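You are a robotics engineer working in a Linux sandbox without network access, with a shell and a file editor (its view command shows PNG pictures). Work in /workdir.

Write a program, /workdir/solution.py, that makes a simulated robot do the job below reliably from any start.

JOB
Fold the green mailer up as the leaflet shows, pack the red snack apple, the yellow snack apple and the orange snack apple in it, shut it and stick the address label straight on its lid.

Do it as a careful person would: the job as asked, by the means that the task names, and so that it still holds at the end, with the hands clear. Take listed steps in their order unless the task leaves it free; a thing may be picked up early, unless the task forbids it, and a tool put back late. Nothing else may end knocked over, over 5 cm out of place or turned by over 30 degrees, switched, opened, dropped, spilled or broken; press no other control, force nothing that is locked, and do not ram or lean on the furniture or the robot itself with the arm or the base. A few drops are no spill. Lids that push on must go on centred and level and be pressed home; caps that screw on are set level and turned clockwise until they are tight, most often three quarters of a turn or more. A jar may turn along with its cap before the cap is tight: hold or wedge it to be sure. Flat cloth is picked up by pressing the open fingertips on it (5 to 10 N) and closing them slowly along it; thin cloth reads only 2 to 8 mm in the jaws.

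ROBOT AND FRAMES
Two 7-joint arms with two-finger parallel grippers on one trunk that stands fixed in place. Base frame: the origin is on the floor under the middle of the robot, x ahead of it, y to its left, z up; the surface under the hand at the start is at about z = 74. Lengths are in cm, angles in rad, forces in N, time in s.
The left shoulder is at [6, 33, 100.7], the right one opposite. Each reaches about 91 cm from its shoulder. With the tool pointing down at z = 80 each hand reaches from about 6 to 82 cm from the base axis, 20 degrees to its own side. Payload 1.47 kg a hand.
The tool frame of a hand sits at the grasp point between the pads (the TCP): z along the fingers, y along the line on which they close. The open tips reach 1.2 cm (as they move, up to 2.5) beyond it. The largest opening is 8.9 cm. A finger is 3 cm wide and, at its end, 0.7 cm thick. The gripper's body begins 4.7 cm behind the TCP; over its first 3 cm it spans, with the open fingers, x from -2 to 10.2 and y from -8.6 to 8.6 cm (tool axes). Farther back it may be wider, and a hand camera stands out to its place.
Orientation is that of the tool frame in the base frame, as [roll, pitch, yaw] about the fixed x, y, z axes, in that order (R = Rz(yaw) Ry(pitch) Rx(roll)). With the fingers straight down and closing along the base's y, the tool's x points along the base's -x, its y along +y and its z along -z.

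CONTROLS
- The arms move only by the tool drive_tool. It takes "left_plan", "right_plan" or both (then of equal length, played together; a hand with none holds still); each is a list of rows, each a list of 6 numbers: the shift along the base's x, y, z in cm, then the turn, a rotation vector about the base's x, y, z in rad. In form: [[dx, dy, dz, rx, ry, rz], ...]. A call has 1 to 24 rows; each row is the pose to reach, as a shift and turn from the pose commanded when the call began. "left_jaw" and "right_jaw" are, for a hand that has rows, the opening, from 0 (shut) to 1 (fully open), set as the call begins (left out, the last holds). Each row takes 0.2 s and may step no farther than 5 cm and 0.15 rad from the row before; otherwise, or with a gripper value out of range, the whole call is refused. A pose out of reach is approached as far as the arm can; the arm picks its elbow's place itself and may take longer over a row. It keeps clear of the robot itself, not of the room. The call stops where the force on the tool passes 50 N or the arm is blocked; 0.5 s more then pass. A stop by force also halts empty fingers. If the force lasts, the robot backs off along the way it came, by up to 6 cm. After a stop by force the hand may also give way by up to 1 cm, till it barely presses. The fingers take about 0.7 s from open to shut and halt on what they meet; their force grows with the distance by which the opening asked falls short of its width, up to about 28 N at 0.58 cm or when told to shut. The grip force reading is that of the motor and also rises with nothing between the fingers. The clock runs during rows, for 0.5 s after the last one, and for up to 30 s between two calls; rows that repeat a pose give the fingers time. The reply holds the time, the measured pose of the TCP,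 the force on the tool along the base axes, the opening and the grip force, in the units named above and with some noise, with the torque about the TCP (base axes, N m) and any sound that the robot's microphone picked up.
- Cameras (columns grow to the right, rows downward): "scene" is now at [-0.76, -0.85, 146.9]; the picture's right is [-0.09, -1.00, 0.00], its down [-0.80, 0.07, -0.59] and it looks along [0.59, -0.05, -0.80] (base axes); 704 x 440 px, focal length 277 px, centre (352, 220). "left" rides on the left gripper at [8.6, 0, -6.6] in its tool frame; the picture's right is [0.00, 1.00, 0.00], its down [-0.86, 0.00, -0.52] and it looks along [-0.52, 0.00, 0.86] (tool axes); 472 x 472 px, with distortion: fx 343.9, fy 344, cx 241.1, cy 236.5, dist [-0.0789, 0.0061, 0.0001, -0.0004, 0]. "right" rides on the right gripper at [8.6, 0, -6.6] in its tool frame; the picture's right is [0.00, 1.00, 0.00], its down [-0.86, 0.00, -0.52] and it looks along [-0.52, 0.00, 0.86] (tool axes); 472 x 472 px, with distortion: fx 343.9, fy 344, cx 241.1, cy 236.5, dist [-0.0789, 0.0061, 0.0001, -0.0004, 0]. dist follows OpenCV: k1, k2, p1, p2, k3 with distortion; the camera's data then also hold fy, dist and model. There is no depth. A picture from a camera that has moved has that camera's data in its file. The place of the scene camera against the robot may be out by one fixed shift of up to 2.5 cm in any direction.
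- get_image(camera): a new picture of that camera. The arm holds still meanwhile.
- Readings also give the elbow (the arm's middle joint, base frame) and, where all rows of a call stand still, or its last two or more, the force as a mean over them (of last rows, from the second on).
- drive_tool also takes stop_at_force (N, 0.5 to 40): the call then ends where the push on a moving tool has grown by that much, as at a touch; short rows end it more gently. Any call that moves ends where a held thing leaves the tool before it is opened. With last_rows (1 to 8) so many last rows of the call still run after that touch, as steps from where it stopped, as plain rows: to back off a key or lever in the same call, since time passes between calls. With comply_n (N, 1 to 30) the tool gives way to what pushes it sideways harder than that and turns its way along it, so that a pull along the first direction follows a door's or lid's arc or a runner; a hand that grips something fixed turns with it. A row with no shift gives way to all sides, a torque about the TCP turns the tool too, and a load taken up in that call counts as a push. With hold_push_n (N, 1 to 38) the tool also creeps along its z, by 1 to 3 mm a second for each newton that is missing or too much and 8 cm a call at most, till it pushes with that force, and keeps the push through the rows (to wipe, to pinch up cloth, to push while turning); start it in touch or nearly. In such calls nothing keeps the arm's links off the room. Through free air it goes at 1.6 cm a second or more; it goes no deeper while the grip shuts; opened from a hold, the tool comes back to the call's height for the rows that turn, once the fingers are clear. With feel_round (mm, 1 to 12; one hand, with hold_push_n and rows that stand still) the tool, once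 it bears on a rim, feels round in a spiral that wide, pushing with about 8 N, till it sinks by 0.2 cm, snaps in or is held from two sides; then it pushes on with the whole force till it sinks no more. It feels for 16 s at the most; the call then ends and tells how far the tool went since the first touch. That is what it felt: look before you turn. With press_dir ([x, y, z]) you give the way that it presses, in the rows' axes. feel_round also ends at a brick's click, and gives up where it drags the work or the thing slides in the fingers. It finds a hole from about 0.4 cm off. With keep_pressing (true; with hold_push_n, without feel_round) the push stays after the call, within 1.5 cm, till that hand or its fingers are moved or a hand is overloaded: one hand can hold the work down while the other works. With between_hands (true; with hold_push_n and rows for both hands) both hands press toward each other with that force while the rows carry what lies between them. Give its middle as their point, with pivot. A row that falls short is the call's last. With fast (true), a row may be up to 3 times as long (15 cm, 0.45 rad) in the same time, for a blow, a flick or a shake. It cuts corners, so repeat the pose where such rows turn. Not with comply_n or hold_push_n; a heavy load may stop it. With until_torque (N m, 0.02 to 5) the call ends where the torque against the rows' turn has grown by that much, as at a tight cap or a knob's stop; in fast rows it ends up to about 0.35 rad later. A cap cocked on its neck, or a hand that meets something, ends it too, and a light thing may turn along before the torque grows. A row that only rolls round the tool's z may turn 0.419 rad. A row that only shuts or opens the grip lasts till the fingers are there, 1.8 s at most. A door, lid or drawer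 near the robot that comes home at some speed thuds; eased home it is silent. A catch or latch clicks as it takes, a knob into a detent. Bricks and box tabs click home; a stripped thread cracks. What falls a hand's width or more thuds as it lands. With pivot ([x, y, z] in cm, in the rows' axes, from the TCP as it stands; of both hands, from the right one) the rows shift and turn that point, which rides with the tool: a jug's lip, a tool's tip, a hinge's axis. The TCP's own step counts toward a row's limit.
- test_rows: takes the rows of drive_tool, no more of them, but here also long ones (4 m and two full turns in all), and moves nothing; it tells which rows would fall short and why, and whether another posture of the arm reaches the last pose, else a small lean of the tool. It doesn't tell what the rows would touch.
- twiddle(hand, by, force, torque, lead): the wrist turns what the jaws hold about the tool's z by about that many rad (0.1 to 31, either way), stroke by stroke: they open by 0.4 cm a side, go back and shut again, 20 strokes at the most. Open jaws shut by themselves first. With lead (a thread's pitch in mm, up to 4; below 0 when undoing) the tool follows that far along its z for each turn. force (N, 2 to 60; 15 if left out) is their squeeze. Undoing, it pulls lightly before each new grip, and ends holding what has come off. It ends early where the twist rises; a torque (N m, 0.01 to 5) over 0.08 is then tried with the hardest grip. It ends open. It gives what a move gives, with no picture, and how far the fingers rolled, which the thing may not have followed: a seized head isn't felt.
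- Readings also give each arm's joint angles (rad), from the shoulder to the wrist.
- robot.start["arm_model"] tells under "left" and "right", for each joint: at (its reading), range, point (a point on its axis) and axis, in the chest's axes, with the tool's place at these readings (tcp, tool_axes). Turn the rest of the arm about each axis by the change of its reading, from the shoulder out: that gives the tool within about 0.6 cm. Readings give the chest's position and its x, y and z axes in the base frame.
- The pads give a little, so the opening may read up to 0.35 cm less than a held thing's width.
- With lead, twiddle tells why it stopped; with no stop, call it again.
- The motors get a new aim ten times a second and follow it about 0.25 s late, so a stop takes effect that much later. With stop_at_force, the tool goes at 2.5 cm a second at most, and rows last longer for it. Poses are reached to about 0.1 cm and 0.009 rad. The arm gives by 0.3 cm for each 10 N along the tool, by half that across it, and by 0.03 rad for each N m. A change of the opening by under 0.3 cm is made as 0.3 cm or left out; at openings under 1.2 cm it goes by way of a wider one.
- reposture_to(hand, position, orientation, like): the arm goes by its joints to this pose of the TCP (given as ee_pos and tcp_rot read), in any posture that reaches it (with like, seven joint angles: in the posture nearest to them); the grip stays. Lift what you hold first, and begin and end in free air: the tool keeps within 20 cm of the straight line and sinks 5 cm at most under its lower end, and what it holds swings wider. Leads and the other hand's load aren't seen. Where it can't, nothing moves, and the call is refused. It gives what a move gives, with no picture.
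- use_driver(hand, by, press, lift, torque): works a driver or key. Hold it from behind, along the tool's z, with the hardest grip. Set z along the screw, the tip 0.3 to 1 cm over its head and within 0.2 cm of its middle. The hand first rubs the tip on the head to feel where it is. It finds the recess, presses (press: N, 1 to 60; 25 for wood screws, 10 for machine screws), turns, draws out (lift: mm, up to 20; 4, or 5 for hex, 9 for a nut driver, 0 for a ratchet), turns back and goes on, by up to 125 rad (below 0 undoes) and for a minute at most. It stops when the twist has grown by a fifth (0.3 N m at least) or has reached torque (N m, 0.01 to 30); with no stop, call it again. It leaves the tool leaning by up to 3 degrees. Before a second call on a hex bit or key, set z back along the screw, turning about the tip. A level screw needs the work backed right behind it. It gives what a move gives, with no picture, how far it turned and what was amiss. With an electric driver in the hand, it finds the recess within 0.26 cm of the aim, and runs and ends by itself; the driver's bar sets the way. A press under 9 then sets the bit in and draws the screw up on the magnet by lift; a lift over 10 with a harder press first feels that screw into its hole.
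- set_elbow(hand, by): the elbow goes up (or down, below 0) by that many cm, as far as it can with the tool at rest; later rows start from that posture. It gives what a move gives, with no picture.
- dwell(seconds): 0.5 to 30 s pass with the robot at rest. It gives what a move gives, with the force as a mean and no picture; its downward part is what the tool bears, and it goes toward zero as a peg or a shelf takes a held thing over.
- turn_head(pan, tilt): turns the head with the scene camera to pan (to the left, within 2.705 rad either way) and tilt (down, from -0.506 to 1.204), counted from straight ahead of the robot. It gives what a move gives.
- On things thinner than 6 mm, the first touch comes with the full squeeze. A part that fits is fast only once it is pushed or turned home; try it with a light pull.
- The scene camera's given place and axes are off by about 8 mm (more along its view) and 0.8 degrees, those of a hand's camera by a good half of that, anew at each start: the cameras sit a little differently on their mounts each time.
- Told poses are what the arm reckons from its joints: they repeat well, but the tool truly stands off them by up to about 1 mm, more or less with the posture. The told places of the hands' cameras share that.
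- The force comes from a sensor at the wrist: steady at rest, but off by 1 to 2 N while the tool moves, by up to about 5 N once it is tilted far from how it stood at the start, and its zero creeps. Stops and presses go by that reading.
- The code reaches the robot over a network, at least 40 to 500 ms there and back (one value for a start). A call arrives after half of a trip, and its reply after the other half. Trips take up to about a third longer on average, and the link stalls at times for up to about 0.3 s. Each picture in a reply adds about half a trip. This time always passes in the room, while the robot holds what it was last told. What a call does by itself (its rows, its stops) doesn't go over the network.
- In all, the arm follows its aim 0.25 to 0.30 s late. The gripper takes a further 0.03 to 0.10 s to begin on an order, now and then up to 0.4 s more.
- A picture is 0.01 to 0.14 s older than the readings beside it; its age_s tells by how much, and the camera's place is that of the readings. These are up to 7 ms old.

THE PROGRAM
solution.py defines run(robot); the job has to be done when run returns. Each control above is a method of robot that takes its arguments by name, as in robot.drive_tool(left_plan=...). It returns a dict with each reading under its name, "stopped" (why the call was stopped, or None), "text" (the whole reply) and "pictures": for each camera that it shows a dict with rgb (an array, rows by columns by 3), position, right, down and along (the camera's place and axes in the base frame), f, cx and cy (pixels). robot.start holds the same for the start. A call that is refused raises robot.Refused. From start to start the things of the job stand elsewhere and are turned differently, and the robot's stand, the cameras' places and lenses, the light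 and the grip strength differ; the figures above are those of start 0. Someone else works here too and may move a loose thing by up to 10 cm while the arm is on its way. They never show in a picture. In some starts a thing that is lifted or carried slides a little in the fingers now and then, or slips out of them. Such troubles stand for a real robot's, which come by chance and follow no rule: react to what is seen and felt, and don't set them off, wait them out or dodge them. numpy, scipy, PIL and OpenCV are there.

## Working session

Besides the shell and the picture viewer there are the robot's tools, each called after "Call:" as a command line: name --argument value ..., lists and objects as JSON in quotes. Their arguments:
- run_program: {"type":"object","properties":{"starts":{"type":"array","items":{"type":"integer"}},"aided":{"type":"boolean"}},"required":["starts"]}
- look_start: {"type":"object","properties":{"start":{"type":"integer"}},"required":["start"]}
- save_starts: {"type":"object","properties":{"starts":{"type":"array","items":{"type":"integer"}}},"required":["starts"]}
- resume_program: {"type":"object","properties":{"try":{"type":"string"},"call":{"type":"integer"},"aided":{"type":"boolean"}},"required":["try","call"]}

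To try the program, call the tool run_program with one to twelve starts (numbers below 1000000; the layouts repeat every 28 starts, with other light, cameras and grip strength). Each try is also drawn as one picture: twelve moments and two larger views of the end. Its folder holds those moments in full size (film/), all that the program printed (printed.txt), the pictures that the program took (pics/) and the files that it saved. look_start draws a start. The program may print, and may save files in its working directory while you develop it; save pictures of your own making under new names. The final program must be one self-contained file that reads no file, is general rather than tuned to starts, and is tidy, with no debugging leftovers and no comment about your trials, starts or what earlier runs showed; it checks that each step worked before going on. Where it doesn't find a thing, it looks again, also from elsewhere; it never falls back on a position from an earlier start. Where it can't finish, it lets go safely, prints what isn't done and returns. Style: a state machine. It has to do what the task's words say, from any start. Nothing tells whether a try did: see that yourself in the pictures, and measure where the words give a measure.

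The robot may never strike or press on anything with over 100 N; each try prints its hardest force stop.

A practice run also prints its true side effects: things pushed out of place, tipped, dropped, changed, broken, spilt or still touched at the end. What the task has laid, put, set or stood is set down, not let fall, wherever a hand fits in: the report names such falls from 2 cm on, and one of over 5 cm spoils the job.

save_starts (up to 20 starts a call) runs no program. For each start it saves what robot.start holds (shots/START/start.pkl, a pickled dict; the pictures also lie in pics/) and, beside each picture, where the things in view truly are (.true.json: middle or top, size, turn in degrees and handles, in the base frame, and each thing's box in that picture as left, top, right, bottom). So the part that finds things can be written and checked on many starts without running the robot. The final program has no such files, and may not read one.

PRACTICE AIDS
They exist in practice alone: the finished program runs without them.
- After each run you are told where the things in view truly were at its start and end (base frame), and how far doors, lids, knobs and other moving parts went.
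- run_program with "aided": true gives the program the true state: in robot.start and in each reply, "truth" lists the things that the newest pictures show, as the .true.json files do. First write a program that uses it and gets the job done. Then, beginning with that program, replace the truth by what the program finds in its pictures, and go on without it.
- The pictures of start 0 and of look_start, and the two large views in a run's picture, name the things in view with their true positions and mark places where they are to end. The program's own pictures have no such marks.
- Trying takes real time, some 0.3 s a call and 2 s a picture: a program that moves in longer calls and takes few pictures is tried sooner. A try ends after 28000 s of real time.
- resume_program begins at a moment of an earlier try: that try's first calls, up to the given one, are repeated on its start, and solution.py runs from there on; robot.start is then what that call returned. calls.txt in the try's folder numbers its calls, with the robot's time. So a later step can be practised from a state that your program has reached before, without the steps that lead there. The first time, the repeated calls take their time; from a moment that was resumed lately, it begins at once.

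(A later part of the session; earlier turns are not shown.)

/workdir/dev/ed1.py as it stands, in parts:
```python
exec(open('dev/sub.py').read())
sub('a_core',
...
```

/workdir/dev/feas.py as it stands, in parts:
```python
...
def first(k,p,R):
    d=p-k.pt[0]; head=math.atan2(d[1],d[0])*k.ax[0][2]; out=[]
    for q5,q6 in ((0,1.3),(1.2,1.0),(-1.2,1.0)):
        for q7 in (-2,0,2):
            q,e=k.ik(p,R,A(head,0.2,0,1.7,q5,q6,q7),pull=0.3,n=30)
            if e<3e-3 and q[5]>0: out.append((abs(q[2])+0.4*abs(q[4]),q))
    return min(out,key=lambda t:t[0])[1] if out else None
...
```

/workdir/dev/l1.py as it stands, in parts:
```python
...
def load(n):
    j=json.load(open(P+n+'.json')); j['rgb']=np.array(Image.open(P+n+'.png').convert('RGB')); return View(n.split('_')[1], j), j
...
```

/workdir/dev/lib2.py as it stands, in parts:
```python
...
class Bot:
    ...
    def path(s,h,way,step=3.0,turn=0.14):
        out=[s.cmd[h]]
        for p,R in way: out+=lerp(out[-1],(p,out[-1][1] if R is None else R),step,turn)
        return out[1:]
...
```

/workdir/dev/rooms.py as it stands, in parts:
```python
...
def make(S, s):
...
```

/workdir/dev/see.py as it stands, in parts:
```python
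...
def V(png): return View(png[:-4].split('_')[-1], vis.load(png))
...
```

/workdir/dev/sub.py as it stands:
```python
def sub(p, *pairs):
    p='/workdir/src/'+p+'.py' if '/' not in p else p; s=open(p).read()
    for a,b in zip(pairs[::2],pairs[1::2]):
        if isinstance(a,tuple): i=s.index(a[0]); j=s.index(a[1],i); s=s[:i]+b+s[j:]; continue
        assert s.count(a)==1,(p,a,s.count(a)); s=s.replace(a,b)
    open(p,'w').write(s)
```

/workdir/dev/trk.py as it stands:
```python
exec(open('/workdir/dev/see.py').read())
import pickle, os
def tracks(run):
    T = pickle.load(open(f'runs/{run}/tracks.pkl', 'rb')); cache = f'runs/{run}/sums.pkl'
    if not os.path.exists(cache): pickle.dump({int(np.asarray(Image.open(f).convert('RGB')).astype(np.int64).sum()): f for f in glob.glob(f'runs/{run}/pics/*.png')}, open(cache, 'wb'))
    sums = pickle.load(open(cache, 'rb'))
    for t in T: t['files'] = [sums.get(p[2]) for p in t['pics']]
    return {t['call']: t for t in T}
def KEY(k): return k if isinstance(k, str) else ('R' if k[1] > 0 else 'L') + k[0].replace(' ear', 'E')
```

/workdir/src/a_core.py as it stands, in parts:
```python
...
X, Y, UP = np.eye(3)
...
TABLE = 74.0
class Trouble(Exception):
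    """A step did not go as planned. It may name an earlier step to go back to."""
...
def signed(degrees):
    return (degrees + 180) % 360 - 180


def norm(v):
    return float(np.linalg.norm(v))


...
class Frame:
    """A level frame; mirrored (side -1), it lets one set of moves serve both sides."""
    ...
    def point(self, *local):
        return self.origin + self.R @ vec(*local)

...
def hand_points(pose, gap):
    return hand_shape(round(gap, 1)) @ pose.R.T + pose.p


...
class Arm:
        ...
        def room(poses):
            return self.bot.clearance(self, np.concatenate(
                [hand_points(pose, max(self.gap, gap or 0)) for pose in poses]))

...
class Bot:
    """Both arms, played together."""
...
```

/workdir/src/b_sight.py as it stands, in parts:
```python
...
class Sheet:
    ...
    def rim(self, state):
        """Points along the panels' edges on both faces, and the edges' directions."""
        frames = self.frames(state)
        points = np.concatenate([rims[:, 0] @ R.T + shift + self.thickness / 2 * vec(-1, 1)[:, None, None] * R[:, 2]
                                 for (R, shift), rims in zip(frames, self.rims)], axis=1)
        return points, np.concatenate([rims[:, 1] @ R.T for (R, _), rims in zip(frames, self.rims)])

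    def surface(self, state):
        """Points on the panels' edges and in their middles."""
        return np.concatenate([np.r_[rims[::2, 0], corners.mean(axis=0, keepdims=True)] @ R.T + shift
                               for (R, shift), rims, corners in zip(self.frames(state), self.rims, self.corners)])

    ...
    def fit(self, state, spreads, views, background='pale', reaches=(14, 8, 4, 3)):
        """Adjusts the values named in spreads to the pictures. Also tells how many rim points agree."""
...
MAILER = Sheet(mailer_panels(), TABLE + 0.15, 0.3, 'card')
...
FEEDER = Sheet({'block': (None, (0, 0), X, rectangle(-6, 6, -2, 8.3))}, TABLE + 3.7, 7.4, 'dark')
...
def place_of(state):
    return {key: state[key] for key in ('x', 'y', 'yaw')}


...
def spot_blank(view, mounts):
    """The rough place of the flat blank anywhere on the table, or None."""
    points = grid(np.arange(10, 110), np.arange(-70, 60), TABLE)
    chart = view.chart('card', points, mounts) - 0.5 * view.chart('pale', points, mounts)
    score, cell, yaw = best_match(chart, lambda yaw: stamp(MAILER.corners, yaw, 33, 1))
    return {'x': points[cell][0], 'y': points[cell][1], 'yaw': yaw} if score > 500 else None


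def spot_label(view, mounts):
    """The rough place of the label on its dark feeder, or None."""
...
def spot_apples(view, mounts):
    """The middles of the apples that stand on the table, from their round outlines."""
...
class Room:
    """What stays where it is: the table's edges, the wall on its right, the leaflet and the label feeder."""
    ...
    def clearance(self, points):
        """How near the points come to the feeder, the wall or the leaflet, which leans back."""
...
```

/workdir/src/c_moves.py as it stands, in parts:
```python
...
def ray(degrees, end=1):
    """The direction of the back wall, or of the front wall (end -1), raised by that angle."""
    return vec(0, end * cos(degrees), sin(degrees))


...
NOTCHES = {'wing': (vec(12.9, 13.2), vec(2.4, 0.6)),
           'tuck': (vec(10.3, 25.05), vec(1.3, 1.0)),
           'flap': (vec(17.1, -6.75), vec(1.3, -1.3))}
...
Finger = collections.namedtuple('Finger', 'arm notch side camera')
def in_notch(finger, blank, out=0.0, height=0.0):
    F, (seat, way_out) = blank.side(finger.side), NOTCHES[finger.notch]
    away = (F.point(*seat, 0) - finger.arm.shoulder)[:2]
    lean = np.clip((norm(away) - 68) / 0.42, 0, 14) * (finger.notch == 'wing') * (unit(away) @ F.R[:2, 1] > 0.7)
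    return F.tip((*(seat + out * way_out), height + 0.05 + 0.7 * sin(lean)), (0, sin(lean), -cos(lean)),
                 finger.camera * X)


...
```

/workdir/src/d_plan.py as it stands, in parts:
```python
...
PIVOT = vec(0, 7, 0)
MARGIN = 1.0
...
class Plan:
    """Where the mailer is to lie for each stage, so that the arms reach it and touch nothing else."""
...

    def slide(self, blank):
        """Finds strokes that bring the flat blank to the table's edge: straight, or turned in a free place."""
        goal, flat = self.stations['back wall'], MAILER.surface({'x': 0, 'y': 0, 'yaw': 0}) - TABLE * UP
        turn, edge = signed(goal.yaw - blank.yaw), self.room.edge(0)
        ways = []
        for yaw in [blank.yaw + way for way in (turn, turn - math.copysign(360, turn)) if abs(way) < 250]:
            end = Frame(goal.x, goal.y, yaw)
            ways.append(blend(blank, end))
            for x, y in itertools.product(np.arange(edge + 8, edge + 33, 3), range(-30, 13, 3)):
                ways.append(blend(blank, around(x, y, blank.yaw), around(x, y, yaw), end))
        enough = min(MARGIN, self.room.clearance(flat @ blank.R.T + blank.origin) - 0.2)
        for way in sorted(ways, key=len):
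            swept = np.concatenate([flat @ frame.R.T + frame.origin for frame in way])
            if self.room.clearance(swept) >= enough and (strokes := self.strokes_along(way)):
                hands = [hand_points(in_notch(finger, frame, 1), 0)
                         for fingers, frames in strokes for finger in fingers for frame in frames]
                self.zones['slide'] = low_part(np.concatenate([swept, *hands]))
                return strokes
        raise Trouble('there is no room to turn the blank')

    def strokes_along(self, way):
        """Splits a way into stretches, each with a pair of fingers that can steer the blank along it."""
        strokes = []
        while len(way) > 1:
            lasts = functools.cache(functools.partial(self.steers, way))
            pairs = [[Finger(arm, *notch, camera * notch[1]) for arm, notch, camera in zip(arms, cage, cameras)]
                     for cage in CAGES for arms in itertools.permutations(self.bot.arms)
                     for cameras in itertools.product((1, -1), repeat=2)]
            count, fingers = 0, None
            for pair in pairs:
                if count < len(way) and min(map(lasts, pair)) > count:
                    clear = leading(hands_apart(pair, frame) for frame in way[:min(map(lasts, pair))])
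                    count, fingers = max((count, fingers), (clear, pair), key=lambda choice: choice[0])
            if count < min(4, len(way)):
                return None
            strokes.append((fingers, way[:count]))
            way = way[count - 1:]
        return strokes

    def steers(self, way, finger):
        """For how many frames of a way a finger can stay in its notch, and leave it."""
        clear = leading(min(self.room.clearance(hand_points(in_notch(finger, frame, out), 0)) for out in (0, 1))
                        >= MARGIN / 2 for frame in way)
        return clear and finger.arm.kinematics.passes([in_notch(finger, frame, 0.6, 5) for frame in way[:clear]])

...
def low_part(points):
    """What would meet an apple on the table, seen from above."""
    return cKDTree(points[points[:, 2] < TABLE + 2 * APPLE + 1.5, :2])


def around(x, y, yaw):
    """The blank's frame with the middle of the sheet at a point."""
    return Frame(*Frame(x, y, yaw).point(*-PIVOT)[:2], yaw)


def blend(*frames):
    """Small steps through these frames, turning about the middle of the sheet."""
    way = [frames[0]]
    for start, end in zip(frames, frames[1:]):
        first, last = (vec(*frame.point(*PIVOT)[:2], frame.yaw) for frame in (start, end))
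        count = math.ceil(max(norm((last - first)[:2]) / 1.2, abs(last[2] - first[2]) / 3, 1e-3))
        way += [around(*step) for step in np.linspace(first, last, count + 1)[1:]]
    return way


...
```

```bash
cd /workdir && cat dev/log.py dev/b.sh dev/p2.py dev/p1.py; ls dev runs; nproc
```

```text
# ---- dev logger (not part of the final program)
import pickle, traceback, time, base64, zlib
np.set_printoptions(precision=2, suppress=True, linewidth=200)
SHORT = lambda n: n[13:].replace('right ', 'R').replace('left ', 'L').replace(' wall', '').replace('wall ', '').replace(' ear', 'E').replace('lid wing', 'wing').replace(' flap', '')
def KEY(k): return k if isinstance(k, str) else ('R' if k[1] > 0 else 'L') + k[0].replace(' ear', 'E')
LOG = open('log.txt', 'w', buffering=1)
def log(*a): print(*a, file=LOG)
SNAP = None
class Dev:
    def __init__(s, robot):
        s.r = robot; s.start = dict(robot.start); s.Refused = robot.Refused; s.n = 0; s.job = None; s.truth = {}; s.t = 0; s.pics = []
        if SNAP: s.start['arm_model'] = SNAP['model']; s.n = SNAP['call']
    def __getattr__(s, name):
        f = getattr(s.r, name)
        def call(**kw):
            names = [x.name for x in traceback.extract_stack() if x.name not in ('<module>', 'run', 'play', 'move', '<lambda>', 'call', 'wrapped', 'together', 'traced', '<listcomp>', '_run_code', '_run_module_as_main', 'run_path', '_run_module_code', 'g', 'ask')]
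            where = '/'.join(names[-3:])
            try: rep = f(**kw)
            except s.Refused as e: log('  REFUSED', where, str(e)[:200]); raise
            s.n += 1; s.t = rep.get('time', s.t)
            for t in rep.get('truth', []) if rep.get('pictures') else []:
                if 'now' in t: s.truth[SHORT(t['name'])] = t['now']
                if t['name'] == 'green mailer': s.truth['M'] = (*t['centre'], t['yaw'], t['tilt'])
                if t['name'] == 'snack apple': s.truth.setdefault('A', set()).add(tuple(t['centre']))
                if t['name'] == 'address label': s.truth['L'] = (*t['centre'], t['yaw'], t['tilt'])
            if name == 'get_image':
                p = rep['pictures'][kw['camera']]; s.pics.append((s.n, kw['camera'], int(np.asarray(p['rgb']).astype(np.int64).sum())))
                heard = rep['text'].partition('heard:')[2].split('\n')[0]
                log(f'  {s.n} {s.t:.0f}s ' + (f'HEARD {heard}' if heard else f'pic {kw["camera"]} {where}')); return rep
            F = s.job.eyes.box if s.job and 'x' in s.job.eyes.state else Frame(0, 0, 0); out = []
            for h in ('left', 'right'):
                if h + '_plan' in kw or kw.get('hand') == h or np.linalg.norm(rep[h + '_wrist_force']) > 4:
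                    P = Pose(rep[h + '_ee_pos'], Rotation.from_euler('xyz', rep[h + '_tcp_rot']).as_matrix()); g = rep[h + '_finger_gap']
                    out.append(f"{h[0].upper() if h + '_plan' in kw else h[0]} {F.local(P.back(-tip_reach(g)).p)} F{np.round(np.array(rep[h + '_wrist_force']) @ F.R).astype(int)} g{g}" + f" J{np.round(rep[h + '_joint angles'], 1)} E{np.round(rep[h + '_elbow']).astype(int)}")
            heard = rep['text'].partition('heard:')[2].split('\n')[0]
            log(f'  {s.n} {s.t:.0f}s {where if name == "drive_tool" else name}', *out, *(['STOP', rep['stopped'][:90]] if rep.get('stopped') else []), *(['HEARD', heard] if heard else []))
            return rep
        return call
def instrument(job, dev):
    tracks = []
    def traced(name):
        f = getattr(job.eyes, name)
        def g(*a, **kw):
            before = dict(job.eyes.state); t0 = time.process_time()
            if name != 'calibrate': dev.truth = {}
            try: return f(*a, **kw)
            finally:
                st, T = job.eyes.state, dev.truth; M = T.get('M')
                hinges = ' '.join(f"{KEY(k)}={st[k]:.0f}" + (f"/{T[KEY(k)]:.0f}" if KEY(k) in T else '') for k in MAILER.panels if abs(st[k]) > 1.5 or abs(T.get(KEY(k), 0)) > 1.5)
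                err = f"err {frame_of(st).local(M[:3]).round(2)} {signed(M[3] - st['yaw']):.1f} tilt {M[4]}" if M else ''
                mm = f'mm {job.eyes.mismatch(st):.3f} stray {job.eyes.stray(st):.3f}' if job.eyes.views else ''
                log(f"SEE {dev.n} ({st['x']:.2f},{st['y']:.2f},{st['yaw']:.1f}) {err} {mm} cpu {time.process_time() - t0:.1f} | {hinges}", *([sorted(T['A'])] if 'A' in T and job.packed else []))
                tracks.append(dict(call=dev.n, before=before, after=dict(st), truth=dict(T), args=list(a[1:]), pics=dev.pics[-len(job.eyes.views):] if name != 'calibrate' else list(dev.pics)))
                pickle.dump(tracks, open('tracks.pkl', 'wb'))
        setattr(job.eyes, name, g)
    traced('track'); traced('calibrate')
    fit0 = LABEL.fit
    def label_fit(state, spreads, views, *a):
        out, n = fit0(state, spreads, views, *a)
        if len(views) > 1:
            log('LABEL', dev.n, n, {k: round(float(out[k]), 2) for k in spreads}, 'truth', dev.truth.get('L'), dev.truth.get('M'))
            labels.append(dict(call=dev.n, before={**state, 'root': vars(state.get('root', ORIGIN))}, after={k: out[k] for k in spreads}, spreads=spreads, args=a, pics=dev.pics[-len(views):])); pickle.dump(labels, open('labels.pkl', 'wb'))
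        return out, n
    labels = []; LABEL.fit = label_fit
    def wrap(name, f):
        def wrapped():
            log(f'== {name} call {dev.n} t={dev.t:.0f} apples {[a.round(1).tolist() for a in job.apples]}')
            if job.plan:
                fr = lambda b: (b.x, b.y, b.yaw)
                snap = dict(state=name, call=dev.n, model=dev.start['arm_model'], eyes=dict(job.eyes.state), 
                            room={**{k: v for k, v in vars(job.room).items() if k not in ('feeder', 'to_leaflet')}}, leaflet=np.packbits(job.room.to_leaflet < Room.BLUR), feeder=fr(job.room.feeder),
                            holder=job.holder and job.holder.name, hold_at=job.hold_at and (fr(job.hold_at[0]), *job.hold_at[1:]), apples=job.apples, packed=job.packed, labelled=job.labelled, pinch=job.pinch and tuple(job.pinch),
                            aims={a.name: (a.aim.p, a.aim.R) for a in job.bot.arms})
                open(f'snap_{dev.n:03d}_{name.replace(" ", "_")}.txt', 'w').write(base64.b64encode(zlib.compress(pickle.dumps(snap, 4))).decode())
            if name in STOP_AT: return 'done'
            try: nxt = f()
            except (Trouble, dev.Refused) as e: log('TROUBLE', name, e); raise
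            if name == 'survey': log('PLAN edge', job.room.line, 'right', job.room.right, 'feeder', vars(job.room.feeder)['origin'], job.room.feeder.yaw, dev.truth.get('L'), sorted(dev.truth.get('A', [])), {k: (job.plan.hands[k].name[0], round(b.x), b.y, b.yaw) for k, b in job.plan.stations.items()})
            return nxt
        return wrapped
    job.states = {k: wrap(k, f) for k, f in job.states.items()}
STOP_AT = ()
DEV_TRIES = None
def run(robot):
    dev = Dev(robot); job = dev.job = Job(dev); instrument(job, dev)
    if DEV_TRIES: job.TRIES = DEV_TRIES
    if SNAP:
        S = SNAP; job.eyes.state = {**job.eyes.state, **S['eyes']}
        r = job.room = Room.__new__(Room); vars(r).update(S['room']); r.feeder = Frame(*S['feeder']); sh = Room.POINTS.shape[:2]
        m = np.unpackbits(S['leaflet'])[:sh[0] * sh[1]].reshape(sh); r.to_leaflet = Room.CELL * (cv2.distanceTransform(1 - m, cv2.DIST_L2, 5) - cv2.distanceTransform(m, cv2.DIST_L2, 5)) + Room.BLUR
        job.plan = Plan(job.bot, r); job.holder = S['holder'] and getattr(job, S['holder']); job.hold_at = S['hold_at'] and (Frame(*S['hold_at'][0]), *S['hold_at'][1:])
        job.apples, job.packed, job.pinch = S['apples'], S['packed'], S['pinch'] and Pinch(*S['pinch'])
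        job.labelled = S.get('labelled', False)
        for a in job.bot.arms: a.aim = Pose(*S['aims'][a.name]); a.jaw = a.gap if a.gap > 1.2 else 0
    try: job.run(*([SNAP['state']] if SNAP else []))
    except Exception: log(traceback.format_exc()); raise
    finally:
        for c in ('scene',): job.eyes.view(c)
        log('END', dev.n, dev.t)
#!/bin/bash
# dev/b.sh [extra dev files]  builds solution.py
cd /workdir; cat src/a_core.py src/b_sight.py src/c_moves.py src/d_plan.py src/e_job.py "$@" > solution.py; python3 -m py_compile solution.py; wc -l solution.py; date +%T
import sys, time, pickle; sys.path.insert(0, 'dev')
import rooms, numpy as np
np.set_printoptions(precision=2, suppress=True, linewidth=170)
exec(''.join(open(f'src/{n}.py').read() for n in ('a_core', 'b_sight', 'c_moves', 'd_plan')))
class R: pass
r = R(); r.start = pickle.load(open(f'shots/7/start.pkl', 'rb')); bot = Bot(r, None)
def why(work, hand, box):
    reh = Rehearsal(work, hand, bot.other(hand), {}); out = []
    for a in reh.arms:
        for k, way in enumerate(a.ways):
            way = [p.turned(TABLE * UP, box.R) + vec(box.x, box.y, 0) for p in way]
            q = a.kinematics.posture(way[0]); nm = 'R' if a.side > 0 else 'L'
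            if q is None: out.append(f'{nm}{k}:none'); continue
            Q = []
            for s, e in zip(way[:1] + way, way):
                for p in s.steps_to(e, 6, .25): q, err = a.kinematics.refine(p, q, 4); Q.append(np.r_[q, err])
            Q = np.array(Q); bad = []
            if Q[:, 7].max() > .01: bad.append(f'e{Q[:,7].max():.2f}')
            if Q[:, 3].max() > 2.95 or Q[:, 3].min() < .5: bad.append(f'J4 {Q[:,3].min():.2f}..{Q[:,3].max():.2f}')
            if Q[:, 5].min() < .15: bad.append(f'J6 {Q[:,5].min():.2f}')
            if np.abs(Q[:, 4]).max() > 2.92: bad.append(f'J5 {np.abs(Q[:,4]).max():.2f}')
            if np.abs(Q[:, 6]).max() > 2.92: bad.append(f'J7 {np.abs(Q[:,6]).max():.2f}')
            if bad: out.append(f'{nm}{k}[{a.kinematics.passes(way)}/{len(way)}]:' + ','.join(bad))
    return ' '.join(out) or 'ok'
if __name__ == '__main__':
  for x in (35, 40, 45, 50):
    for y in (4, 0, -6, -12, -20):
        print(x, y, '| backR', why(back_wall_work, bot.right, Frame(x, y, -90)), '| frontL', why(front_wall_work, bot.left, Frame(x, y, -90)), '| frontR', why(front_wall_work, bot.right, Frame(x, y, -90)))
import sys, time, pickle; sys.path.insert(0, 'dev')
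import rooms, numpy as np
S = {}; exec(''.join(open(f'src/{n}.py').read() for n in ('a_core', 'b_sight', 'c_moves', 'd_plan')), S)
class R: pass
for s in map(int, sys.argv[1:]):
    r = R(); r.start = pickle.load(open(f'shots/{s}/start.pkl', 'rb'))
    bot = S['Bot'](r, None); room, T = rooms.make(S, s); t = time.time()
    try: p = S['Plan'].__new__(S['Plan']); p.__init__(bot, room); p.strokes = p.slide(S['Frame'](*T['green mailer'])); err = ''
    except S['Trouble'] as e: err = str(e)
    print(s, f'{time.time()-t:.0f}s edge {room.edge(0):.0f} leaf {room.top:.0f} feeder', T['address label'], err, p.pinch(room.feeder))
    print('   ', ' '.join(f"{k.replace('right ','R').replace('left ','L')}{p.hands[k].name[0] if 'wall' in k else ''}({b.x:.0f},{b.y:.0f}{'' if b.yaw==-90 else ','+str(b.yaw)})" for k, b in p.stations.items()))
    for f, fr in getattr(p, 'strokes', []): print('      ', [(x.arm.name[0], x.notch, x.side, x.camera) for x in f], len(fr), f'-> ({fr[-1].x:.0f},{fr[-1].y:.0f},{fr[-1].yaw:.0f})')
dev:
a.png
b.sh
col.py
ct.py
dbg.py
e1.py
e10.py
e11.py
e12.py
e2.py
e3.py
e4.py
e5.py
e6.py
e7.py
e8.py
e9.py
ed1.py
feas.py
geo.py
l1.py
lab.py
last.sh
lg.sh
lib.py
lib2.py
log.py
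m.png
mock.py
mock2.py
model.py
mont.py
ops.py
ops2.py
ops3.py
ops4.py
ops5.py
ov.py
p1.py
p2.py
p3.py
p4.py
p5.py
r.py
r1.py
res.sh
rooms.pkl
rooms.py
rt.py
see.py
sub.py
summ.py
t1.py
t10.py
t11.py
t2.py
t3.py
t4.py
t5.py
t6.py
t7.py
t8.py
t9.py
top.py
trk.py
v1.py
vis.py

runs:
003_start0
004_start7
005_start7
006_start7
007_start7
008_start7
009_start7
010_start7
011_start7
012_start7
013_start7
014_start7
015_start7
016_start7
017_start7
018_start19
018_start27
018_start7
019_start7
020_start7
021_start7
022_start7
023_start7
024_start7
025_start7
026_start7
027_start7
028_start7
029_start7
030_start7
031_start7
032_start7
033_start7
034_start7
035_start7
036_start7
037_start7
038_start7
039_start23
039_start27
039_start4
039_start7
040_start23
040_start27
040_start7
041_start9
042_start23
042_start27
042_start7
043_start7
044_start7
045_start12
045_start18
045_start26
045_start7
046_start1
046_start14
046_start3
046_start7
046_start8
047_start1
047_start14
047_start3
047_start7
047_start8
048_start1
048_start14
048_start7
048_start8
049_start0
049_start1
049_start10
049_start12
049_start14
049_start3
049_start7
049_start8
2
```

```bash
cd /workdir && cat dev/rooms.py | head -40; cat dev/mock2.py | head -80; ls shots/18 shots/18/pics
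```

```text
# synthetic rooms for the offline mock: from dev/rooms.pkl with the hand-polluted ones mended
import pickle, numpy as np, cv2
RAW = pickle.load(open('/workdir/dev/rooms.pkl', 'rb'))
EDGE = {14: 32, 24: 27}; RIGHT = {14: -75, 17: -70, 18: -75, 24: -65}
def make(S, s):
    Room = S['Room']; line, right, mask, T = RAW[s]
    r = Room.__new__(Room); edge = EDGE.get(s, round(line[1]))
    r.line = np.array([0, edge - 0.1]); r.right = RIGHT.get(s, right); r.feeder = S['Frame'](*T['address label'])
    P = Room.POINTS
    ys = P[0, :, 1][mask[(P[:, 0, 0] > edge + 46) & (P[:, 0, 0] < edge + 50)].any(axis=0)]
    top = min(ys.max() if len(ys) else -15, -5)
    leaflet = ((P[..., 0] > max(edge + 41, max(a[0] for a in T['A']) + 6)) & (P[..., 1] < top) & (P[..., 1] > top - 42)).astype(np.uint8)
    o, i = (cv2.distanceTransform(m, cv2.DIST_L2, 5) for m in (1 - leaflet, leaflet))
    r.to_leaflet = Room.CELL * (o - i) + Room.BLUR; r.top = top
    return r, T
# whole-job kinematic mock: python3 dev/mock2.py [-v] starts...
import sys, time, pickle, traceback, collections; sys.path.insert(0, 'dev')
import rooms, numpy as np
from scipy.spatial.transform import Rotation
np.set_printoptions(precision=1, suppress=True, linewidth=170)
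SRC = ''.join(open(f'src/{n}.py').read() for n in ('a_core', 'b_sight', 'c_moves', 'd_plan', 'e_job'))
VERB = '-v' in sys.argv
def one(s):
    S = {}; exec(compile(SRC, 'sol', 'exec'), S)
    Pose, spin, tb, hp, apart = S['Pose'], S['spin'], S['turn_between'], S['hand_points'], S['apart']
    room, T = rooms.make(S, s); st = pickle.load(open(f'shots/{s}/start.pkl', 'rb')); H = ('left', 'right')
    inside = []; apples = [np.array(a[:2]) for a in T['A']]; warns = collections.OrderedDict(); times = collections.OrderedDict()
    class Mock:
        class Refused(Exception): pass
        def __init__(m):
            m.start = st; m.K = {h: S['Kinematics'](st['arm_model'][h], np.array(st['chest position'])) for h in H}
            m.P = {h: Pose(st[h + '_ee_pos'], Rotation.from_euler('xyz', st[h + '_tcp_rot']).as_matrix()) for h in H}
            m.q = {h: np.array(st[h + '_joint angles']) for h in H}; m.gap = {h: 8.89 for h in H}; m.t = 0; m.n = 0; m.pics = 0; m.held = {}
        def rep(m):
            d = {'time': round(m.t, 1), 'stopped': None, 'text': ''}
            for h in H: d.update({h + '_ee_pos': m.P[h].p, h + '_tcp_rot': Rotation.from_matrix(m.P[h].R).as_euler('xyz'), h + '_wrist_force': [0, 0, 0], h + '_finger_gap': m.gap[h], h + '_joint angles': m.q[h].copy()})
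            return d
        def reposture_to(m, hand, position, orientation, like):
            m.P[hand] = Pose(position, Rotation.from_euler('xyz', orientation).as_matrix()); m.q[hand] = np.array(like); return m.rep()
        def dwell(m, seconds): return m.rep()
        def drive_tool(m, **kw):
            m.n += 1; P0 = dict(m.P); names = [f.name for f in traceback.extract_stack() if f.filename == 'sol']
            where = '/'.join(n for n in names if n not in ('run', 'play', 'ask', 'move', '<lambda>', 'grip', 'approach', 'ready', 'together'))
            if 'bear' in names: return m.rep()
            n = max(len(kw.get(h + '_plan', [])) for h in H); assert n <= 24
            def warn(k, v): 
                key = (where, k); warns[key] = min(warns.get(key, 99), v)
            for h in H:
                if h + '_jaw' in kw:
                    g = kw[h + '_jaw'] * 8.89
                    if g == 0:
                        if 'take_apple' in names:
                            i = int(np.argmin([np.linalg.norm(a - m.P[h].p[:2]) for a in apples])); m.held[h] = m.P[h].R.T @ (np.r_[apples.pop(i), 76.65] - m.P[h].p); g = 5.2
                        elif 'grip_lid' in names: g = .3
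                        elif 'grip_wing' in names: g = .69
                        elif 'latch_side' in names: g = .93; job.bot.clicks += 1
                    elif h in m.held:
                        a = (m.P[h].p + m.P[h].R @ m.held.pop(h))[:2]
                        if 'park' not in names: inside.append(a)
                        if 'park' in names: apples.append(a); print('     parked', a) if VERB else 0; m.parks = getattr(m, 'parks', 0) + 1
                    m.gap[h] = g
            for i in range(n):
                for h in H:
                    if h + '_plan' not in kw: continue
                    r = np.array(kw[h + '_plan'][i]); p = Pose(P0[h].p + r[:3], spin(r[3:]) @ P0[h].R)
                    assert np.linalg.norm(p.p - m.P[h].p) <= 5.0001 and np.linalg.norm(tb(m.P[h].R, p.R)) <= .15001, ('row too long', where, i)
                    m.P[h] = p; q, e = m.K[h].refine(p, m.q[h], 5); m.q[h] = q
                    if e > .02: warn(h[0] + ' IK', -e)
                    if q[5] < .1: warn(h[0] + ' J6', q[5])
                    if abs(q[6]) > 2.98: warn(h[0] + ' J7', -abs(q[6]))
                    if abs(q[4]) > 2.9: warn(h[0] + ' J5', -abs(q[4]))
                    pts = hp(p, m.gap[h]); c = m.K[h].chain(q)[1][3:, 1].min() - 7 - room.right + 10
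                    if c < 3: warn(h[0] + ' wall', c)
                    c = room.clearance(pts)
                    if c < .8 and 'peel_label' not in names: warn(h[0] + ' room', c)
                    if 'travel' in names and job.room:
                        c = apart(pts, S['MAILER'].surface(job.eyes.state))
                        if c < 1.8: warn(h[0] + ' mailer', c)
                    if apples and 'take_apple' not in names and 'set_apple_down' not in names and 'park' != names[-4]:
                        c = apart(pts, [(*a, 76.65) for a in apples]) - 2.65
                        if c < .7: warn(h[0] + ' apple', c)
                    low = pts[pts[:, 0] > room.edge(0) - .5]
                    if len(low) and low[:, 2].min() < 73.6: warn(h[0] + ' table', low[:, 2].min() - 74)
                c = apart(*(hp(m.P[h], m.gap[h]) for h in H))
                if c < 4: warn('hands', c); VERB and print('   hands', m.n, i, round(c, 1), where, [job.eyes.box.local(m.P[h].p) for h in H])
                seg = {h: (lambda c: np.r_[np.linspace(c[3], c[4], 8), np.linspace(c[4], c[6], 4), np.linspace(c[6], m.P[h].back(8).p, 4)])(m.K[h].chain(m.q[h])[1]) for h in H}
                c = apart(*seg.values())
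                if c < 14: warn('arms', c)
            dt = .2 * n * (2 if 'stop_at_force' in kw else 1) + .8; m.t += dt; times[names[2] if names[2] != '<lambda>' else names[3]] = times.get(names[2] if names[2] != '<lambda>' else names[3], 0) + dt
            return m.rep()
    m = Mock(); E = S['Eyes']; S['Arm'].bear = lambda *a: None
    class V: pass
    def view(self, c): m.pics += 1; return V()
    def track(self, arms, loose=()):
        m.pics += 1 + len(arms); self.state = {**self.state, **(self.shapes or [{}])[0]}; self.views = [V(), V()]
shots/18:
pics
start.pkl

shots/18/pics:
000_left.json
000_left.png
000_left.true.json
000_right.json
000_right.png
000_right.true.json
000_scene.json
000_scene.png
000_scene.true.json
```

View /workdir/shots/18/pics/000_scene.png

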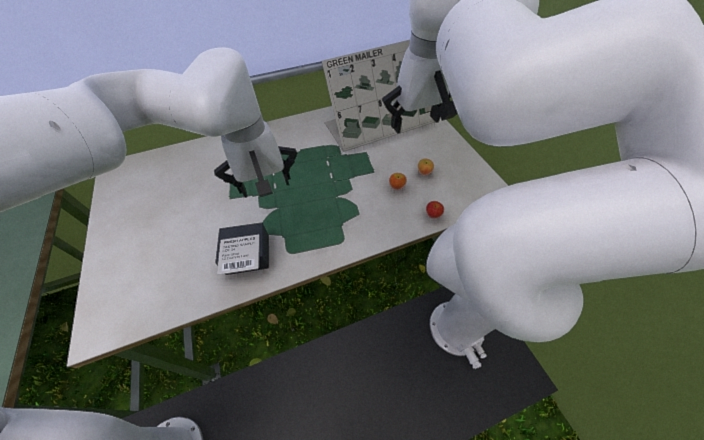

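```bash
cd /workdir && cat > dev/p6.py <<'EOF'
import sys, time, pickle; sys.path.insert(0, 'dev')
import rooms, numpy as np
exec(''.join(open(f'src/{n}.py').read() for n in ('a_core', 'b_sight', 'c_moves', 'd_plan')))
class R: pass
s = int(sys.argv[1])
r = R(); r.start = pickle.load(open(f'shots/{s}/start.pkl', 'rb')); bot = Bot(r, None); room, T = rooms.make(globals(), s)
p = Plan(bot, room); blank = Frame(*T['green mailer']); print(T, room.top, room.edge(0), vars(p.stations['back wall']))
goal, flat = p.stations['back wall'], MAILER.surface({'x': 0, 'y': 0, 'yaw': 0}) - TABLE * UP
turn, edge = signed(goal.yaw - blank.yaw), room.edge(0)
clr = lambda way: room.clearance(np.concatenate([flat @ f.R.T + f.origin for f in way]))
print('start', clr([blank]))
for yaw in [blank.yaw + w for w in (turn, turn - math.copysign(360, turn)) if abs(w) < 250]:
    end = Frame(goal.x, goal.y, yaw)
    for x in np.arange(edge + 8, edge + 33, 3):
        print(round(yaw), round(x), ' '.join('%4.1f/%4.1f/%4.1f' % tuple(min(9, max(-9, c)) for c in (clr(blend(blank, around(x, y, blank.yaw))), clr(blend(around(x, y, blank.yaw), around(x, y, yaw))), clr(blend(around(x, y, yaw), end)))) for y in range(-33, -9, 3)))
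EOF
python3 dev/p6.py 18; python3 - <<'EOF'
import pickle
RAW = pickle.load(open('/workdir/dev/rooms.pkl', 'rb'))
print(RAW[18][0], RAW[18][1], RAW[18][3])
EOF
cat shots/18/pics/000_scene.true.json | head -c 1500
```

```text
{'green mailer': (70.0, -12.4, 82.0), 'A': {(37.6, -45.4, 76.5), (54.7, -51.9, 76.6), (52.5, -40.3, 76.6)}, 'address label': (41.8, 11.5, -102.0), 'label feeder': (45.0, 10.8, -102.0), 'green mailer right lid wing': (53.3, 1.9, None), 'green mailer tuck flap': (42.9, -8.5, None), 'green mailer lid': (51.7, -9.8, None), 'green mailer right back ear': (62.7, 1.4, None), 'green mailer back wall': (60.8, -11.1, None), 'green mailer left lid wing': (50.0, -21.5, None), 'green mailer right outer wall': (72.0, 1.2, None), 'green mailer left back ear': (59.1, -23.6, None), 'green mailer right wall top': (72.5, 5.0, None)} -30.25 31.9 {'x': np.float64(39.9), 'y': -22, 'yaw': -90, 'origin': array([ 39.9, -22. ,  74. ]), 'R': array([[ 2.22044605e-16,  1.00000000e+00,  0.00000000e+00],
       [-1.00000000e+00,  2.22044605e-16,  0.00000000e+00],
       [ 0.00000000e+00,  0.00000000e+00,  1.00000000e+00]])}
start 1.2162120008289488
-90 40 -0.5/ 7.8/ 2.1 -0.2/ 7.8/ 2.1  0.2/ 7.3/ 2.1  0.3/ 4.3/ 2.1  0.0/ 1.3/ 2.1  0.0/ 0.0/ 0.0  0.0/ 0.0/ 0.0  0.0/ 0.0/ 0.0
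-90 43 -0.8/ 4.8/ 2.1 -0.5/ 4.8/ 2.1  0.0/ 5.0/ 2.1  0.2/ 3.9/ 2.1  0.1/ 0.9/ 2.0  0.0/ 0.0/ 0.0  0.0/ 0.0/ 0.0  0.0/ 0.0/ 0.0
-90 46 -1.2/ 1.8/ 2.1 -0.8/ 1.8/ 2.1 -0.2/ 2.0/ 2.1  0.0/ 2.5/ 2.1  0.2/ 0.7/ 1.4  0.0/ 0.0/ 0.0  0.0/ 0.0/ 0.0  0.0/ 0.0/ 0.0
-90 49 -1.2/-1.5/ 2.1 -1.0/-1.2/ 2.1 -0.8/-1.0/ 2.1 -0.2/-0.2/ 2.1  0.0/ 0.6/ 0.7  0.0/ 0.0/ 0.0  0.0/ 0.0/ 0.0  0.0/ 0.0/ 0.0
-90 52 -2.0/-4.2/-0.8 -1.8/-4.0/-0.8 -1.2/-3.2/-0.8 -0.8/-2.2/-0.2 -0.2/-1.5/ 0.5  0.2/-0.2/ 0.0  0.0/ 0.0/ 0.0  0.0/ 0.0/ 0.0
-90 55 -2.5/-7.0/-3.8 -2.5/-6.2/-3.8 -2.0/-5.2/-3.2 -1.5/-4.5/-1.0 -0.8/-3.2/ 0.5  0.0/-2.2/ 0.0  0.0/-0.5/ 0.0  0.0/ 0.0/ 0.0
-90 58 -3.8/-9.0/-6.8 -3.2/-8.2/-6.2 -3.0/-7.5/-4.0 -2.2/-6.2/-1.0 -1.8/-5.2/ 0.5 -1.2/-3.5/ 0.0  0.2/-2.5/ 0.0  0.0/-0.5/ 0.0
-90 61 -5.5/-9.0/-9.0 -5.2/-9.0/-7.0 -4.8/-9.0/-4.0 -4.5/-8.2/-2.0 -3.8/-6.5/-1.5 -2.8/-5.5/-0.2 -1.0/-3.5/ 0.0  0.1/-2.2/ 0.0
-90 64 -8.2/-9.0/-9.0 -7.8/-9.0/-7.0 -7.5/-9.0/-5.0 -6.8/-9.0/-4.5 -5.8/-8.5/-3.2 -4.0/-6.5/-1.8 -1.0/-5.2/ 0.0  0.5/-3.0/ 0.0
270 40 -0.5/ 7.8/ 2.1 -0.2/ 7.7/ 2.1  0.2/ 4.8/ 2.1  0.3/ 1.9/ 2.1  0.0/ 0.0/ 2.1  0.0/ 0.0/ 0.0  0.0/ 0.0/ 0.0  0.0/ 0.0/ 0.0
270 43 -0.8/ 4.8/ 2.1 -0.5/ 4.8/ 2.1  0.0/ 4.2/ 2.1  0.2/ 1.3/ 2.1  0.1/ 0.0/ 2.0  0.0/ 0.0/ 0.0  0.0/ 0.0/ 0.0  0.0/ 0.0/ 0.0
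270 46 -1.2/ 1.8/ 2.1 -0.8/ 1.8/ 2.1 -0.2/ 2.0/ 2.1  0.0/ 0.9/ 2.1  0.2/ 0.0/ 1.4  0.0/ 0.0/ 0.0  0.0/ 0.0/ 0.0  0.0/ 0.0/ 0.0
270 49 -1.2/-1.5/ 2.1 -1.0/-1.2/ 2.1 -0.8/-0.8/ 2.1 -0.2/ 0.0/ 2.1  0.0/ 0.0/ 0.7  0.0/ 0.0/ 0.0  0.0/ 0.0/ 0.0  0.0/ 0.0/ 0.0
270 52 -2.0/-4.2/-0.8 -1.8/-3.8/-0.8 -1.2/-3.0/-0.8 -0.8/-2.2/-0.2 -0.2/-1.5/ 0.5  0.2/-0.2/ 0.0  0.0/ 0.0/ 0.0  0.0/ 0.0/ 0.0
270 55 -2.5/-6.8/-3.8 -2.5/-6.0/-3.8 -2.0/-5.2/-3.2 -1.5/-4.5/-1.0 -0.8/-3.2/ 0.5  0.0/-2.2/ 0.0  0.0/-0.8/ 0.0  0.0/ 0.0/ 0.0
270 58 -3.8/-9.0/-6.8 -3.2/-8.2/-6.2 -3.0/-7.5/-4.0 -2.2/-6.2/-1.0 -1.8/-5.2/ 0.5 -1.2/-3.8/ 0.0  0.2/-2.2/ 0.0  0.0/-0.8/ 0.0
270 61 -5.5/-9.0/-9.0 -5.2/-9.0/-7.0 -4.8/-9.0/-4.0 -4.5/-8.2/-2.0 -3.8/-6.8/-1.5 -2.8/-5.2/-0.2 -1.0/-3.8/ 0.0  0.1/-2.0/ 0.0
270 64 -8.2/-9.0/-9.0 -7.8/-9.0/-7.0 -7.5/-9.0/-5.0 -6.8/-9.0/-4.5 -5.8/-8.2/-3.2 -4.0/-6.8/-1.8 -1.0/-5.0/ 0.0  0.5/-3.2/ 0.0
[-4.46125091e-03  3.16291204e+01] -95.0 {'green mailer': (70.0, -12.4, 82.0), 'A': {(37.6, -45.4, 76.5), (54.7, -51.9, 76.6), (52.5, -40.3, 76.6)}, 'address label': (41.8, 11.5, -102.0), 'label feeder': (45.0, 10.8, -102.0), 'green mailer right lid wing': (53.3, 1.9, None), 'green mailer tuck flap': (42.9, -8.5, None), 'green mailer lid': (51.7, -9.8, None), 'green mailer right back ear': (62.7, 1.4, None), 'green mailer back wall': (60.8, -11.1, None), 'green mailer left lid wing': (50.0, -21.5, None), 'green mailer right outer wall': (72.0, 1.2, None), 'green mailer left back ear': (59.1, -23.6, None), 'green mailer right wall top': (72.5, 5.0, None)}
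{"time_s": 0.0, "things": [{"name": "green mailer", "centre": [70.0, -12.4, 74.1], "size": [20.6, 11.8, 0.3], "yaw": 82.0, "tilt": 0, "foot_top_z": [74.0, 74.3], "box": [272, 158, 335, 192]}, {"name": "snack apple", "centre": [37.6, -45.4, 76.5], "size": [5.2, 5.2, 5.0], "yaw": 63.0, "tilt": 0, "foot_top_z": [74.0, 79.0], "box": [426, 201, 444, 219]}, {"name": "green mailer inside", "top": [69.6, -12.4, 74.3], "size": [16.2, 9.1], "yaw": 82.0}, {"name": "snack apple", "centre": [54.7, -51.9, 76.6], "size": [5.3, 5.5, 5.2], "yaw": -42.0, "tilt": 0, "foot_top_z": [74.0, 79.2], "box": [418, 158, 434, 175]}, {"name": "snack apple", "centre": [52.5, -40.3, 76.6], "size": [5.3, 5.6, 5.3], "yaw": 176.0, "tilt": 0, "foot_top_z": [74.0, 79.3], "box": [389, 173, 407, 190]}, {"name": "address label", "centre": [41.8, 11.5, 81.5], "size": [10.0, 10.0, 0.0], "yaw": -102.0, "tilt": 0, "foot_top_z": [81.4, 81.6], "box": [217, 235, 259, 275]}, {"name": "label feeder", "centre": [45.0, 10.8, 77.7], "size": [12.0, 11.8, 7.5], "yaw": -102.0, "tilt": 0, "foot_top_z": [74.0, 81.5], "box": [215, 222, 269, 275]}, {"name": "green mailer right lid wing", "centre": [53.3, 1.9, 74.1], "handles": [[52.6, 4.6, 74.1]], "moves": "turns", "axis": [0.99, -0.14, 0.0], "pivot": [53.2, -0.7, 74.1], "now": 0.0, "shut_open": [90.0, 0.0], "box": [262, 208, 282, 236]}, {"name": "green mailer tuck flap", "centre": [42.9, -8.5, 74.1], "handles": [[40.7, -8.2, 74.1]], "moves": "turns", "axis": [0.14, 0.99, 0.0], "pivo
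```

```bash
cd /workdir && cat dev/sub.py && cat > /tmp/e1.py <<'EOF'
exec(open('dev/sub.py').read())
sub('d_plan', ('''    def slide(self, blank):''', '''    def strokes_along'''), '''    def slide(self, blank):
        """Finds strokes that bring the flat blank to the table's edge."""
        flat = MAILER.surface({'x': 0, 'y': 0, 'yaw': 0}) - TABLE * UP
        enough = min(MARGIN, self.room.clearance(flat @ blank.R.T + blank.origin) - 0.3)
        for way in self.ways_to_edge(blank):
            swept = np.concatenate([flat @ frame.R.T + frame.origin for frame in way])
            if self.room.clearance(swept) >= enough and (strokes := self.strokes_along(way)):
                hands = [hand_points(in_notch(finger, frame, 1), 0)
                         for fingers, frames in strokes for finger in fingers for frame in frames]
                self.zones['slide'] = low_part(np.concatenate([swept, *hands]))
                return strokes
        raise Trouble('there is no room to turn the blank')

    def ways_to_edge(self, blank):
        """Straight ways and ways with a turn in a free place; then the same after a step out of a tight spot."""
        goal, edge = self.stations['back wall'], self.room.edge(0)
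        turn = signed(goal.yaw - blank.yaw)
        for dx, dy, twist in ((0, 0, 0), (-3, -2, 0), (-3, -2, 10), (-3, -2, -10), (-6, 0, 0), (0, -6, 0), (0, 6, 0)):
            start, ways = around(*blank.point(*PIVOT)[:2] + (dx, dy), blank.yaw + twist), []
            for yaw in [blank.yaw + way for way in (turn, turn - math.copysign(360, turn)) if abs(way) < 250]:
                end = Frame(goal.x, goal.y, yaw)
                ways += [blend(blank, start, end)] + [
                    blend(blank, start, around(x, y, start.yaw), around(x, y, yaw), end)
                    for x, y in itertools.product(np.arange(edge + 8, edge + 33, 3), range(-30, 13, 3))]
            yield from sorted(ways, key=len)

''')
sub('d_plan', '''        count = math.ceil(max(norm((last - first)[:2]) / 1.2, abs(last[2] - first[2]) / 3, 1e-3))
''', '''        count = math.ceil(max(norm((last - first)[:2]) / 1.2, abs(last[2] - first[2]) / 3) - 1e-6)
''')
EOF
python3 /tmp/e1.py; cat > dev/p7.py <<'EOF'
import sys, time, pickle; sys.path.insert(0, 'dev')
import rooms, numpy as np
exec(''.join(open(f'src/{n}.py').read() for n in ('a_core', 'b_sight', 'c_moves', 'd_plan')))
class R: pass
for s in map(int, sys.argv[1:]):
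    r = R(); r.start = pickle.load(open(f'shots/{s}/start.pkl', 'rb')); bot = Bot(r, None); room, T = rooms.make(globals(), s)
    t = time.time(); p = Plan(bot, room); t1 = time.time()
    try: st = p.slide(Frame(*T['green mailer']))
    except Trouble as e: print(s, e); continue
    print(s, f'{t1-t:.0f}+{time.time()-t1:.0f}s', T['green mailer'], f'edge {room.edge(0):.0f}')
    for f, fr in st: print('     ', [(x.arm.name[0], x.notch, x.side, x.camera, round(min(in_notch(x, k).p[0] for k in fr) - room.edge(0), 1)) for x in f], len(fr), f'-> ({fr[-1].x:.0f},{fr[-1].y:.0f},{fr[-1].yaw:.0f})')
EOF
python3 dev/p7.py 18 & python3 dev/p7.py 3 10 > /tmp/o2; wait; cat /tmp/o2
```

```text
def sub(p, *pairs):
    p='/workdir/src/'+p+'.py' if '/' not in p else p; s=open(p).read()
    for a,b in zip(pairs[::2],pairs[1::2]):
        if isinstance(a,tuple): i=s.index(a[0]); j=s.index(a[1],i); s=s[:i]+b+s[j:]; continue
        assert s.count(a)==1,(p,a,s.count(a)); s=s.replace(a,b)
    open(p,'w').write(s)
18 there is no room to turn the blank
3 7+2s (59.0, -9.3, 42.0) edge 37
      [('l', 'tuck', 1, -1, np.float64(13.0)), ('r', 'flap', -1, -1, np.float64(-1.9))] 17 -> (53,-11,-6)
      [('l', 'tuck', -1, -1, np.float64(8.2)), ('r', 'flap', 1, 1, np.float64(1.3))] 29 -> (45,-4,-90)
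10 7+2s (69.5, -5.5, 62.0) edge 37
      [('l', 'tuck', 1, -1, np.float64(5.9)), ('r', 'flap', -1, -1, np.float64(-0.2))] 31 -> (54,-7,-1)
      [('l', 'tuck', -1, -1, np.float64(6.9)), ('r', 'flap', 1, -1, np.float64(1.3))] 33 -> (45,0,-90)
```

```bash
cd /workdir && cat > dev/p8.py <<'EOF'
import sys, time, pickle; sys.path.insert(0, 'dev')
import rooms, numpy as np
exec(''.join(open(f'src/{n}.py').read() for n in ('a_core', 'b_sight', 'c_moves', 'd_plan')))
class R: pass
s = int(sys.argv[1])
r = R(); r.start = pickle.load(open(f'shots/{s}/start.pkl', 'rb')); bot = Bot(r, None); room, T = rooms.make(globals(), s)
p = Plan(bot, room); blank = Frame(*T['green mailer'])
flat = MAILER.surface({'x': 0, 'y': 0, 'yaw': 0}) - TABLE * UP
n = 0
for i, way in enumerate(p.ways_to_edge(blank)):
    c = room.clearance(np.concatenate([flat @ f.R.T + f.origin for f in way]))
    if c > 0.7:
        n += 1
        print(i, len(way), round(c, 1), [(round(f.x), round(f.y), round(f.yaw)) for f in way[::12]])
        if n <= 2:
            for notch in NOTCHES:
                for side in (1, -1):
                    print('   ', notch, side, [(arm.name[0], cam, p.steers(way, Finger(arm, notch, side, cam)), round(room.clearance(hand_points(in_notch(Finger(arm, notch, side, cam), blank, 1), 0)), 1)) for arm in bot.arms for cam in (1, -1)])
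        if n > 12: break
EOF
python3 dev/p8.py 18
```

```text
(no output)
```

```bash
cd /workdir && ls runs/045_start18 runs/045_start18/pics | head -40; cat dev/ov.py | head -40
```

```text
runs/045_start18:
calls.txt
film
film.png
pics
printed.txt
solution.py

runs/045_start18/pics:
000_left.json
000_left.png
000_right.json
000_right.png
000_scene.json
000_scene.png
004_scene.json
004_scene.png
# ov.py [-c] run:call ... overlays of the belief (-c: with colour classes)
exec(open('/workdir/dev/trk.py').read())
ims = []; C = '-c' in sys.argv; H = '-h' in sys.argv
for a in sys.argv[1:]:
    if a[0] == '-': continue
    run, calls = a.split(':'); T = tracks(run)
    for c in calls.split(','):
        t = T[int(c)]
        for f in t['files'][H:]:
            im = overlay(f, MAILER, t['after']); k = classes(V(f))
            if 'scene' in f: im, k = [cv2.resize(x[70:340, 215:485], (472, 472), interpolation=cv2.INTER_CUBIC) for x in (im, k)]
            cv2.putText(im, f'{run[-2:]}:{c} {f[-13:-4]}', (4, 16), 0, .5, (255, 0, 0), 1); ims += [im] + [k] * C
show(ims, 4, 0.8)
```

```bash
cd /workdir && cat dev/trk.py | head -30; cat > /tmp/t.py <<'EOF'
exec(open('/workdir/dev/trk.py').read())
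exec(open('/workdir/src/c_moves.py').read()); exec(open('/workdir/src/d_plan.py').read())
v = V('/workdir/runs/045_start18/pics/004_scene.png')
st = dict.fromkeys([*MAILER.panels, *itertools.product(('scene','left','right'), range(6))], 0.0)
st.update(spot_blank(v, st)); st = MAILER.fit(st, {'x': 3, 'y': 3, 'yaw': 5}, [v])[0]; lab = spot_label(v, st); print(place_of(st), lab)
room = Room(v, st, lab, spot_apples(v, st)); print(room.line, room.right)
im = np.uint8(np.clip(room.to_leaflet, 0, 5) * 40 + 50); im = cv2.cvtColor(im, cv2.COLOR_GRAY2BGR)
for p in np.r_[MAILER.surface(st), FEEDER.rim({**st, **lab})[0][0]]: cv2.circle(im, (int((p[1] + 95) * 4), int((p[0] - 15) * 4)), 1, (0, 0, 255), -1)
sc = cv2.imread('/workdir/runs/045_start18/pics/004_scene.png')
cv2.imwrite('/workdir/dev/m.png', np.vstack([im[::-1, ::-1][:, :704], sc]))
pickle.dump((vars(room), place_of(st)), open('/tmp/room18.pkl', 'wb'))
EOF
python3 /tmp/t.py
```

```text
exec(open('/workdir/dev/see.py').read())
import pickle, os
def tracks(run):
    T = pickle.load(open(f'runs/{run}/tracks.pkl', 'rb')); cache = f'runs/{run}/sums.pkl'
    if not os.path.exists(cache): pickle.dump({int(np.asarray(Image.open(f).convert('RGB')).astype(np.int64).sum()): f for f in glob.glob(f'runs/{run}/pics/*.png')}, open(cache, 'wb'))
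    sums = pickle.load(open(cache, 'rb'))
    for t in T: t['files'] = [sums.get(p[2]) for p in t['pics']]
    return {t['call']: t for t in T}
def KEY(k): return k if isinstance(k, str) else ('R' if k[1] > 0 else 'L') + k[0].replace(' ear', 'E')
{'x': np.float64(70.79594852614709), 'y': np.float64(-13.480420356362435), 'yaw': np.float64(82.29744842051394)} {'x': np.float64(42.40078019801973), 'y': np.float64(10.072373890821225), 'yaw': np.float64(-102.55379506730942)}
[-0.01 32.77] -95.0
```

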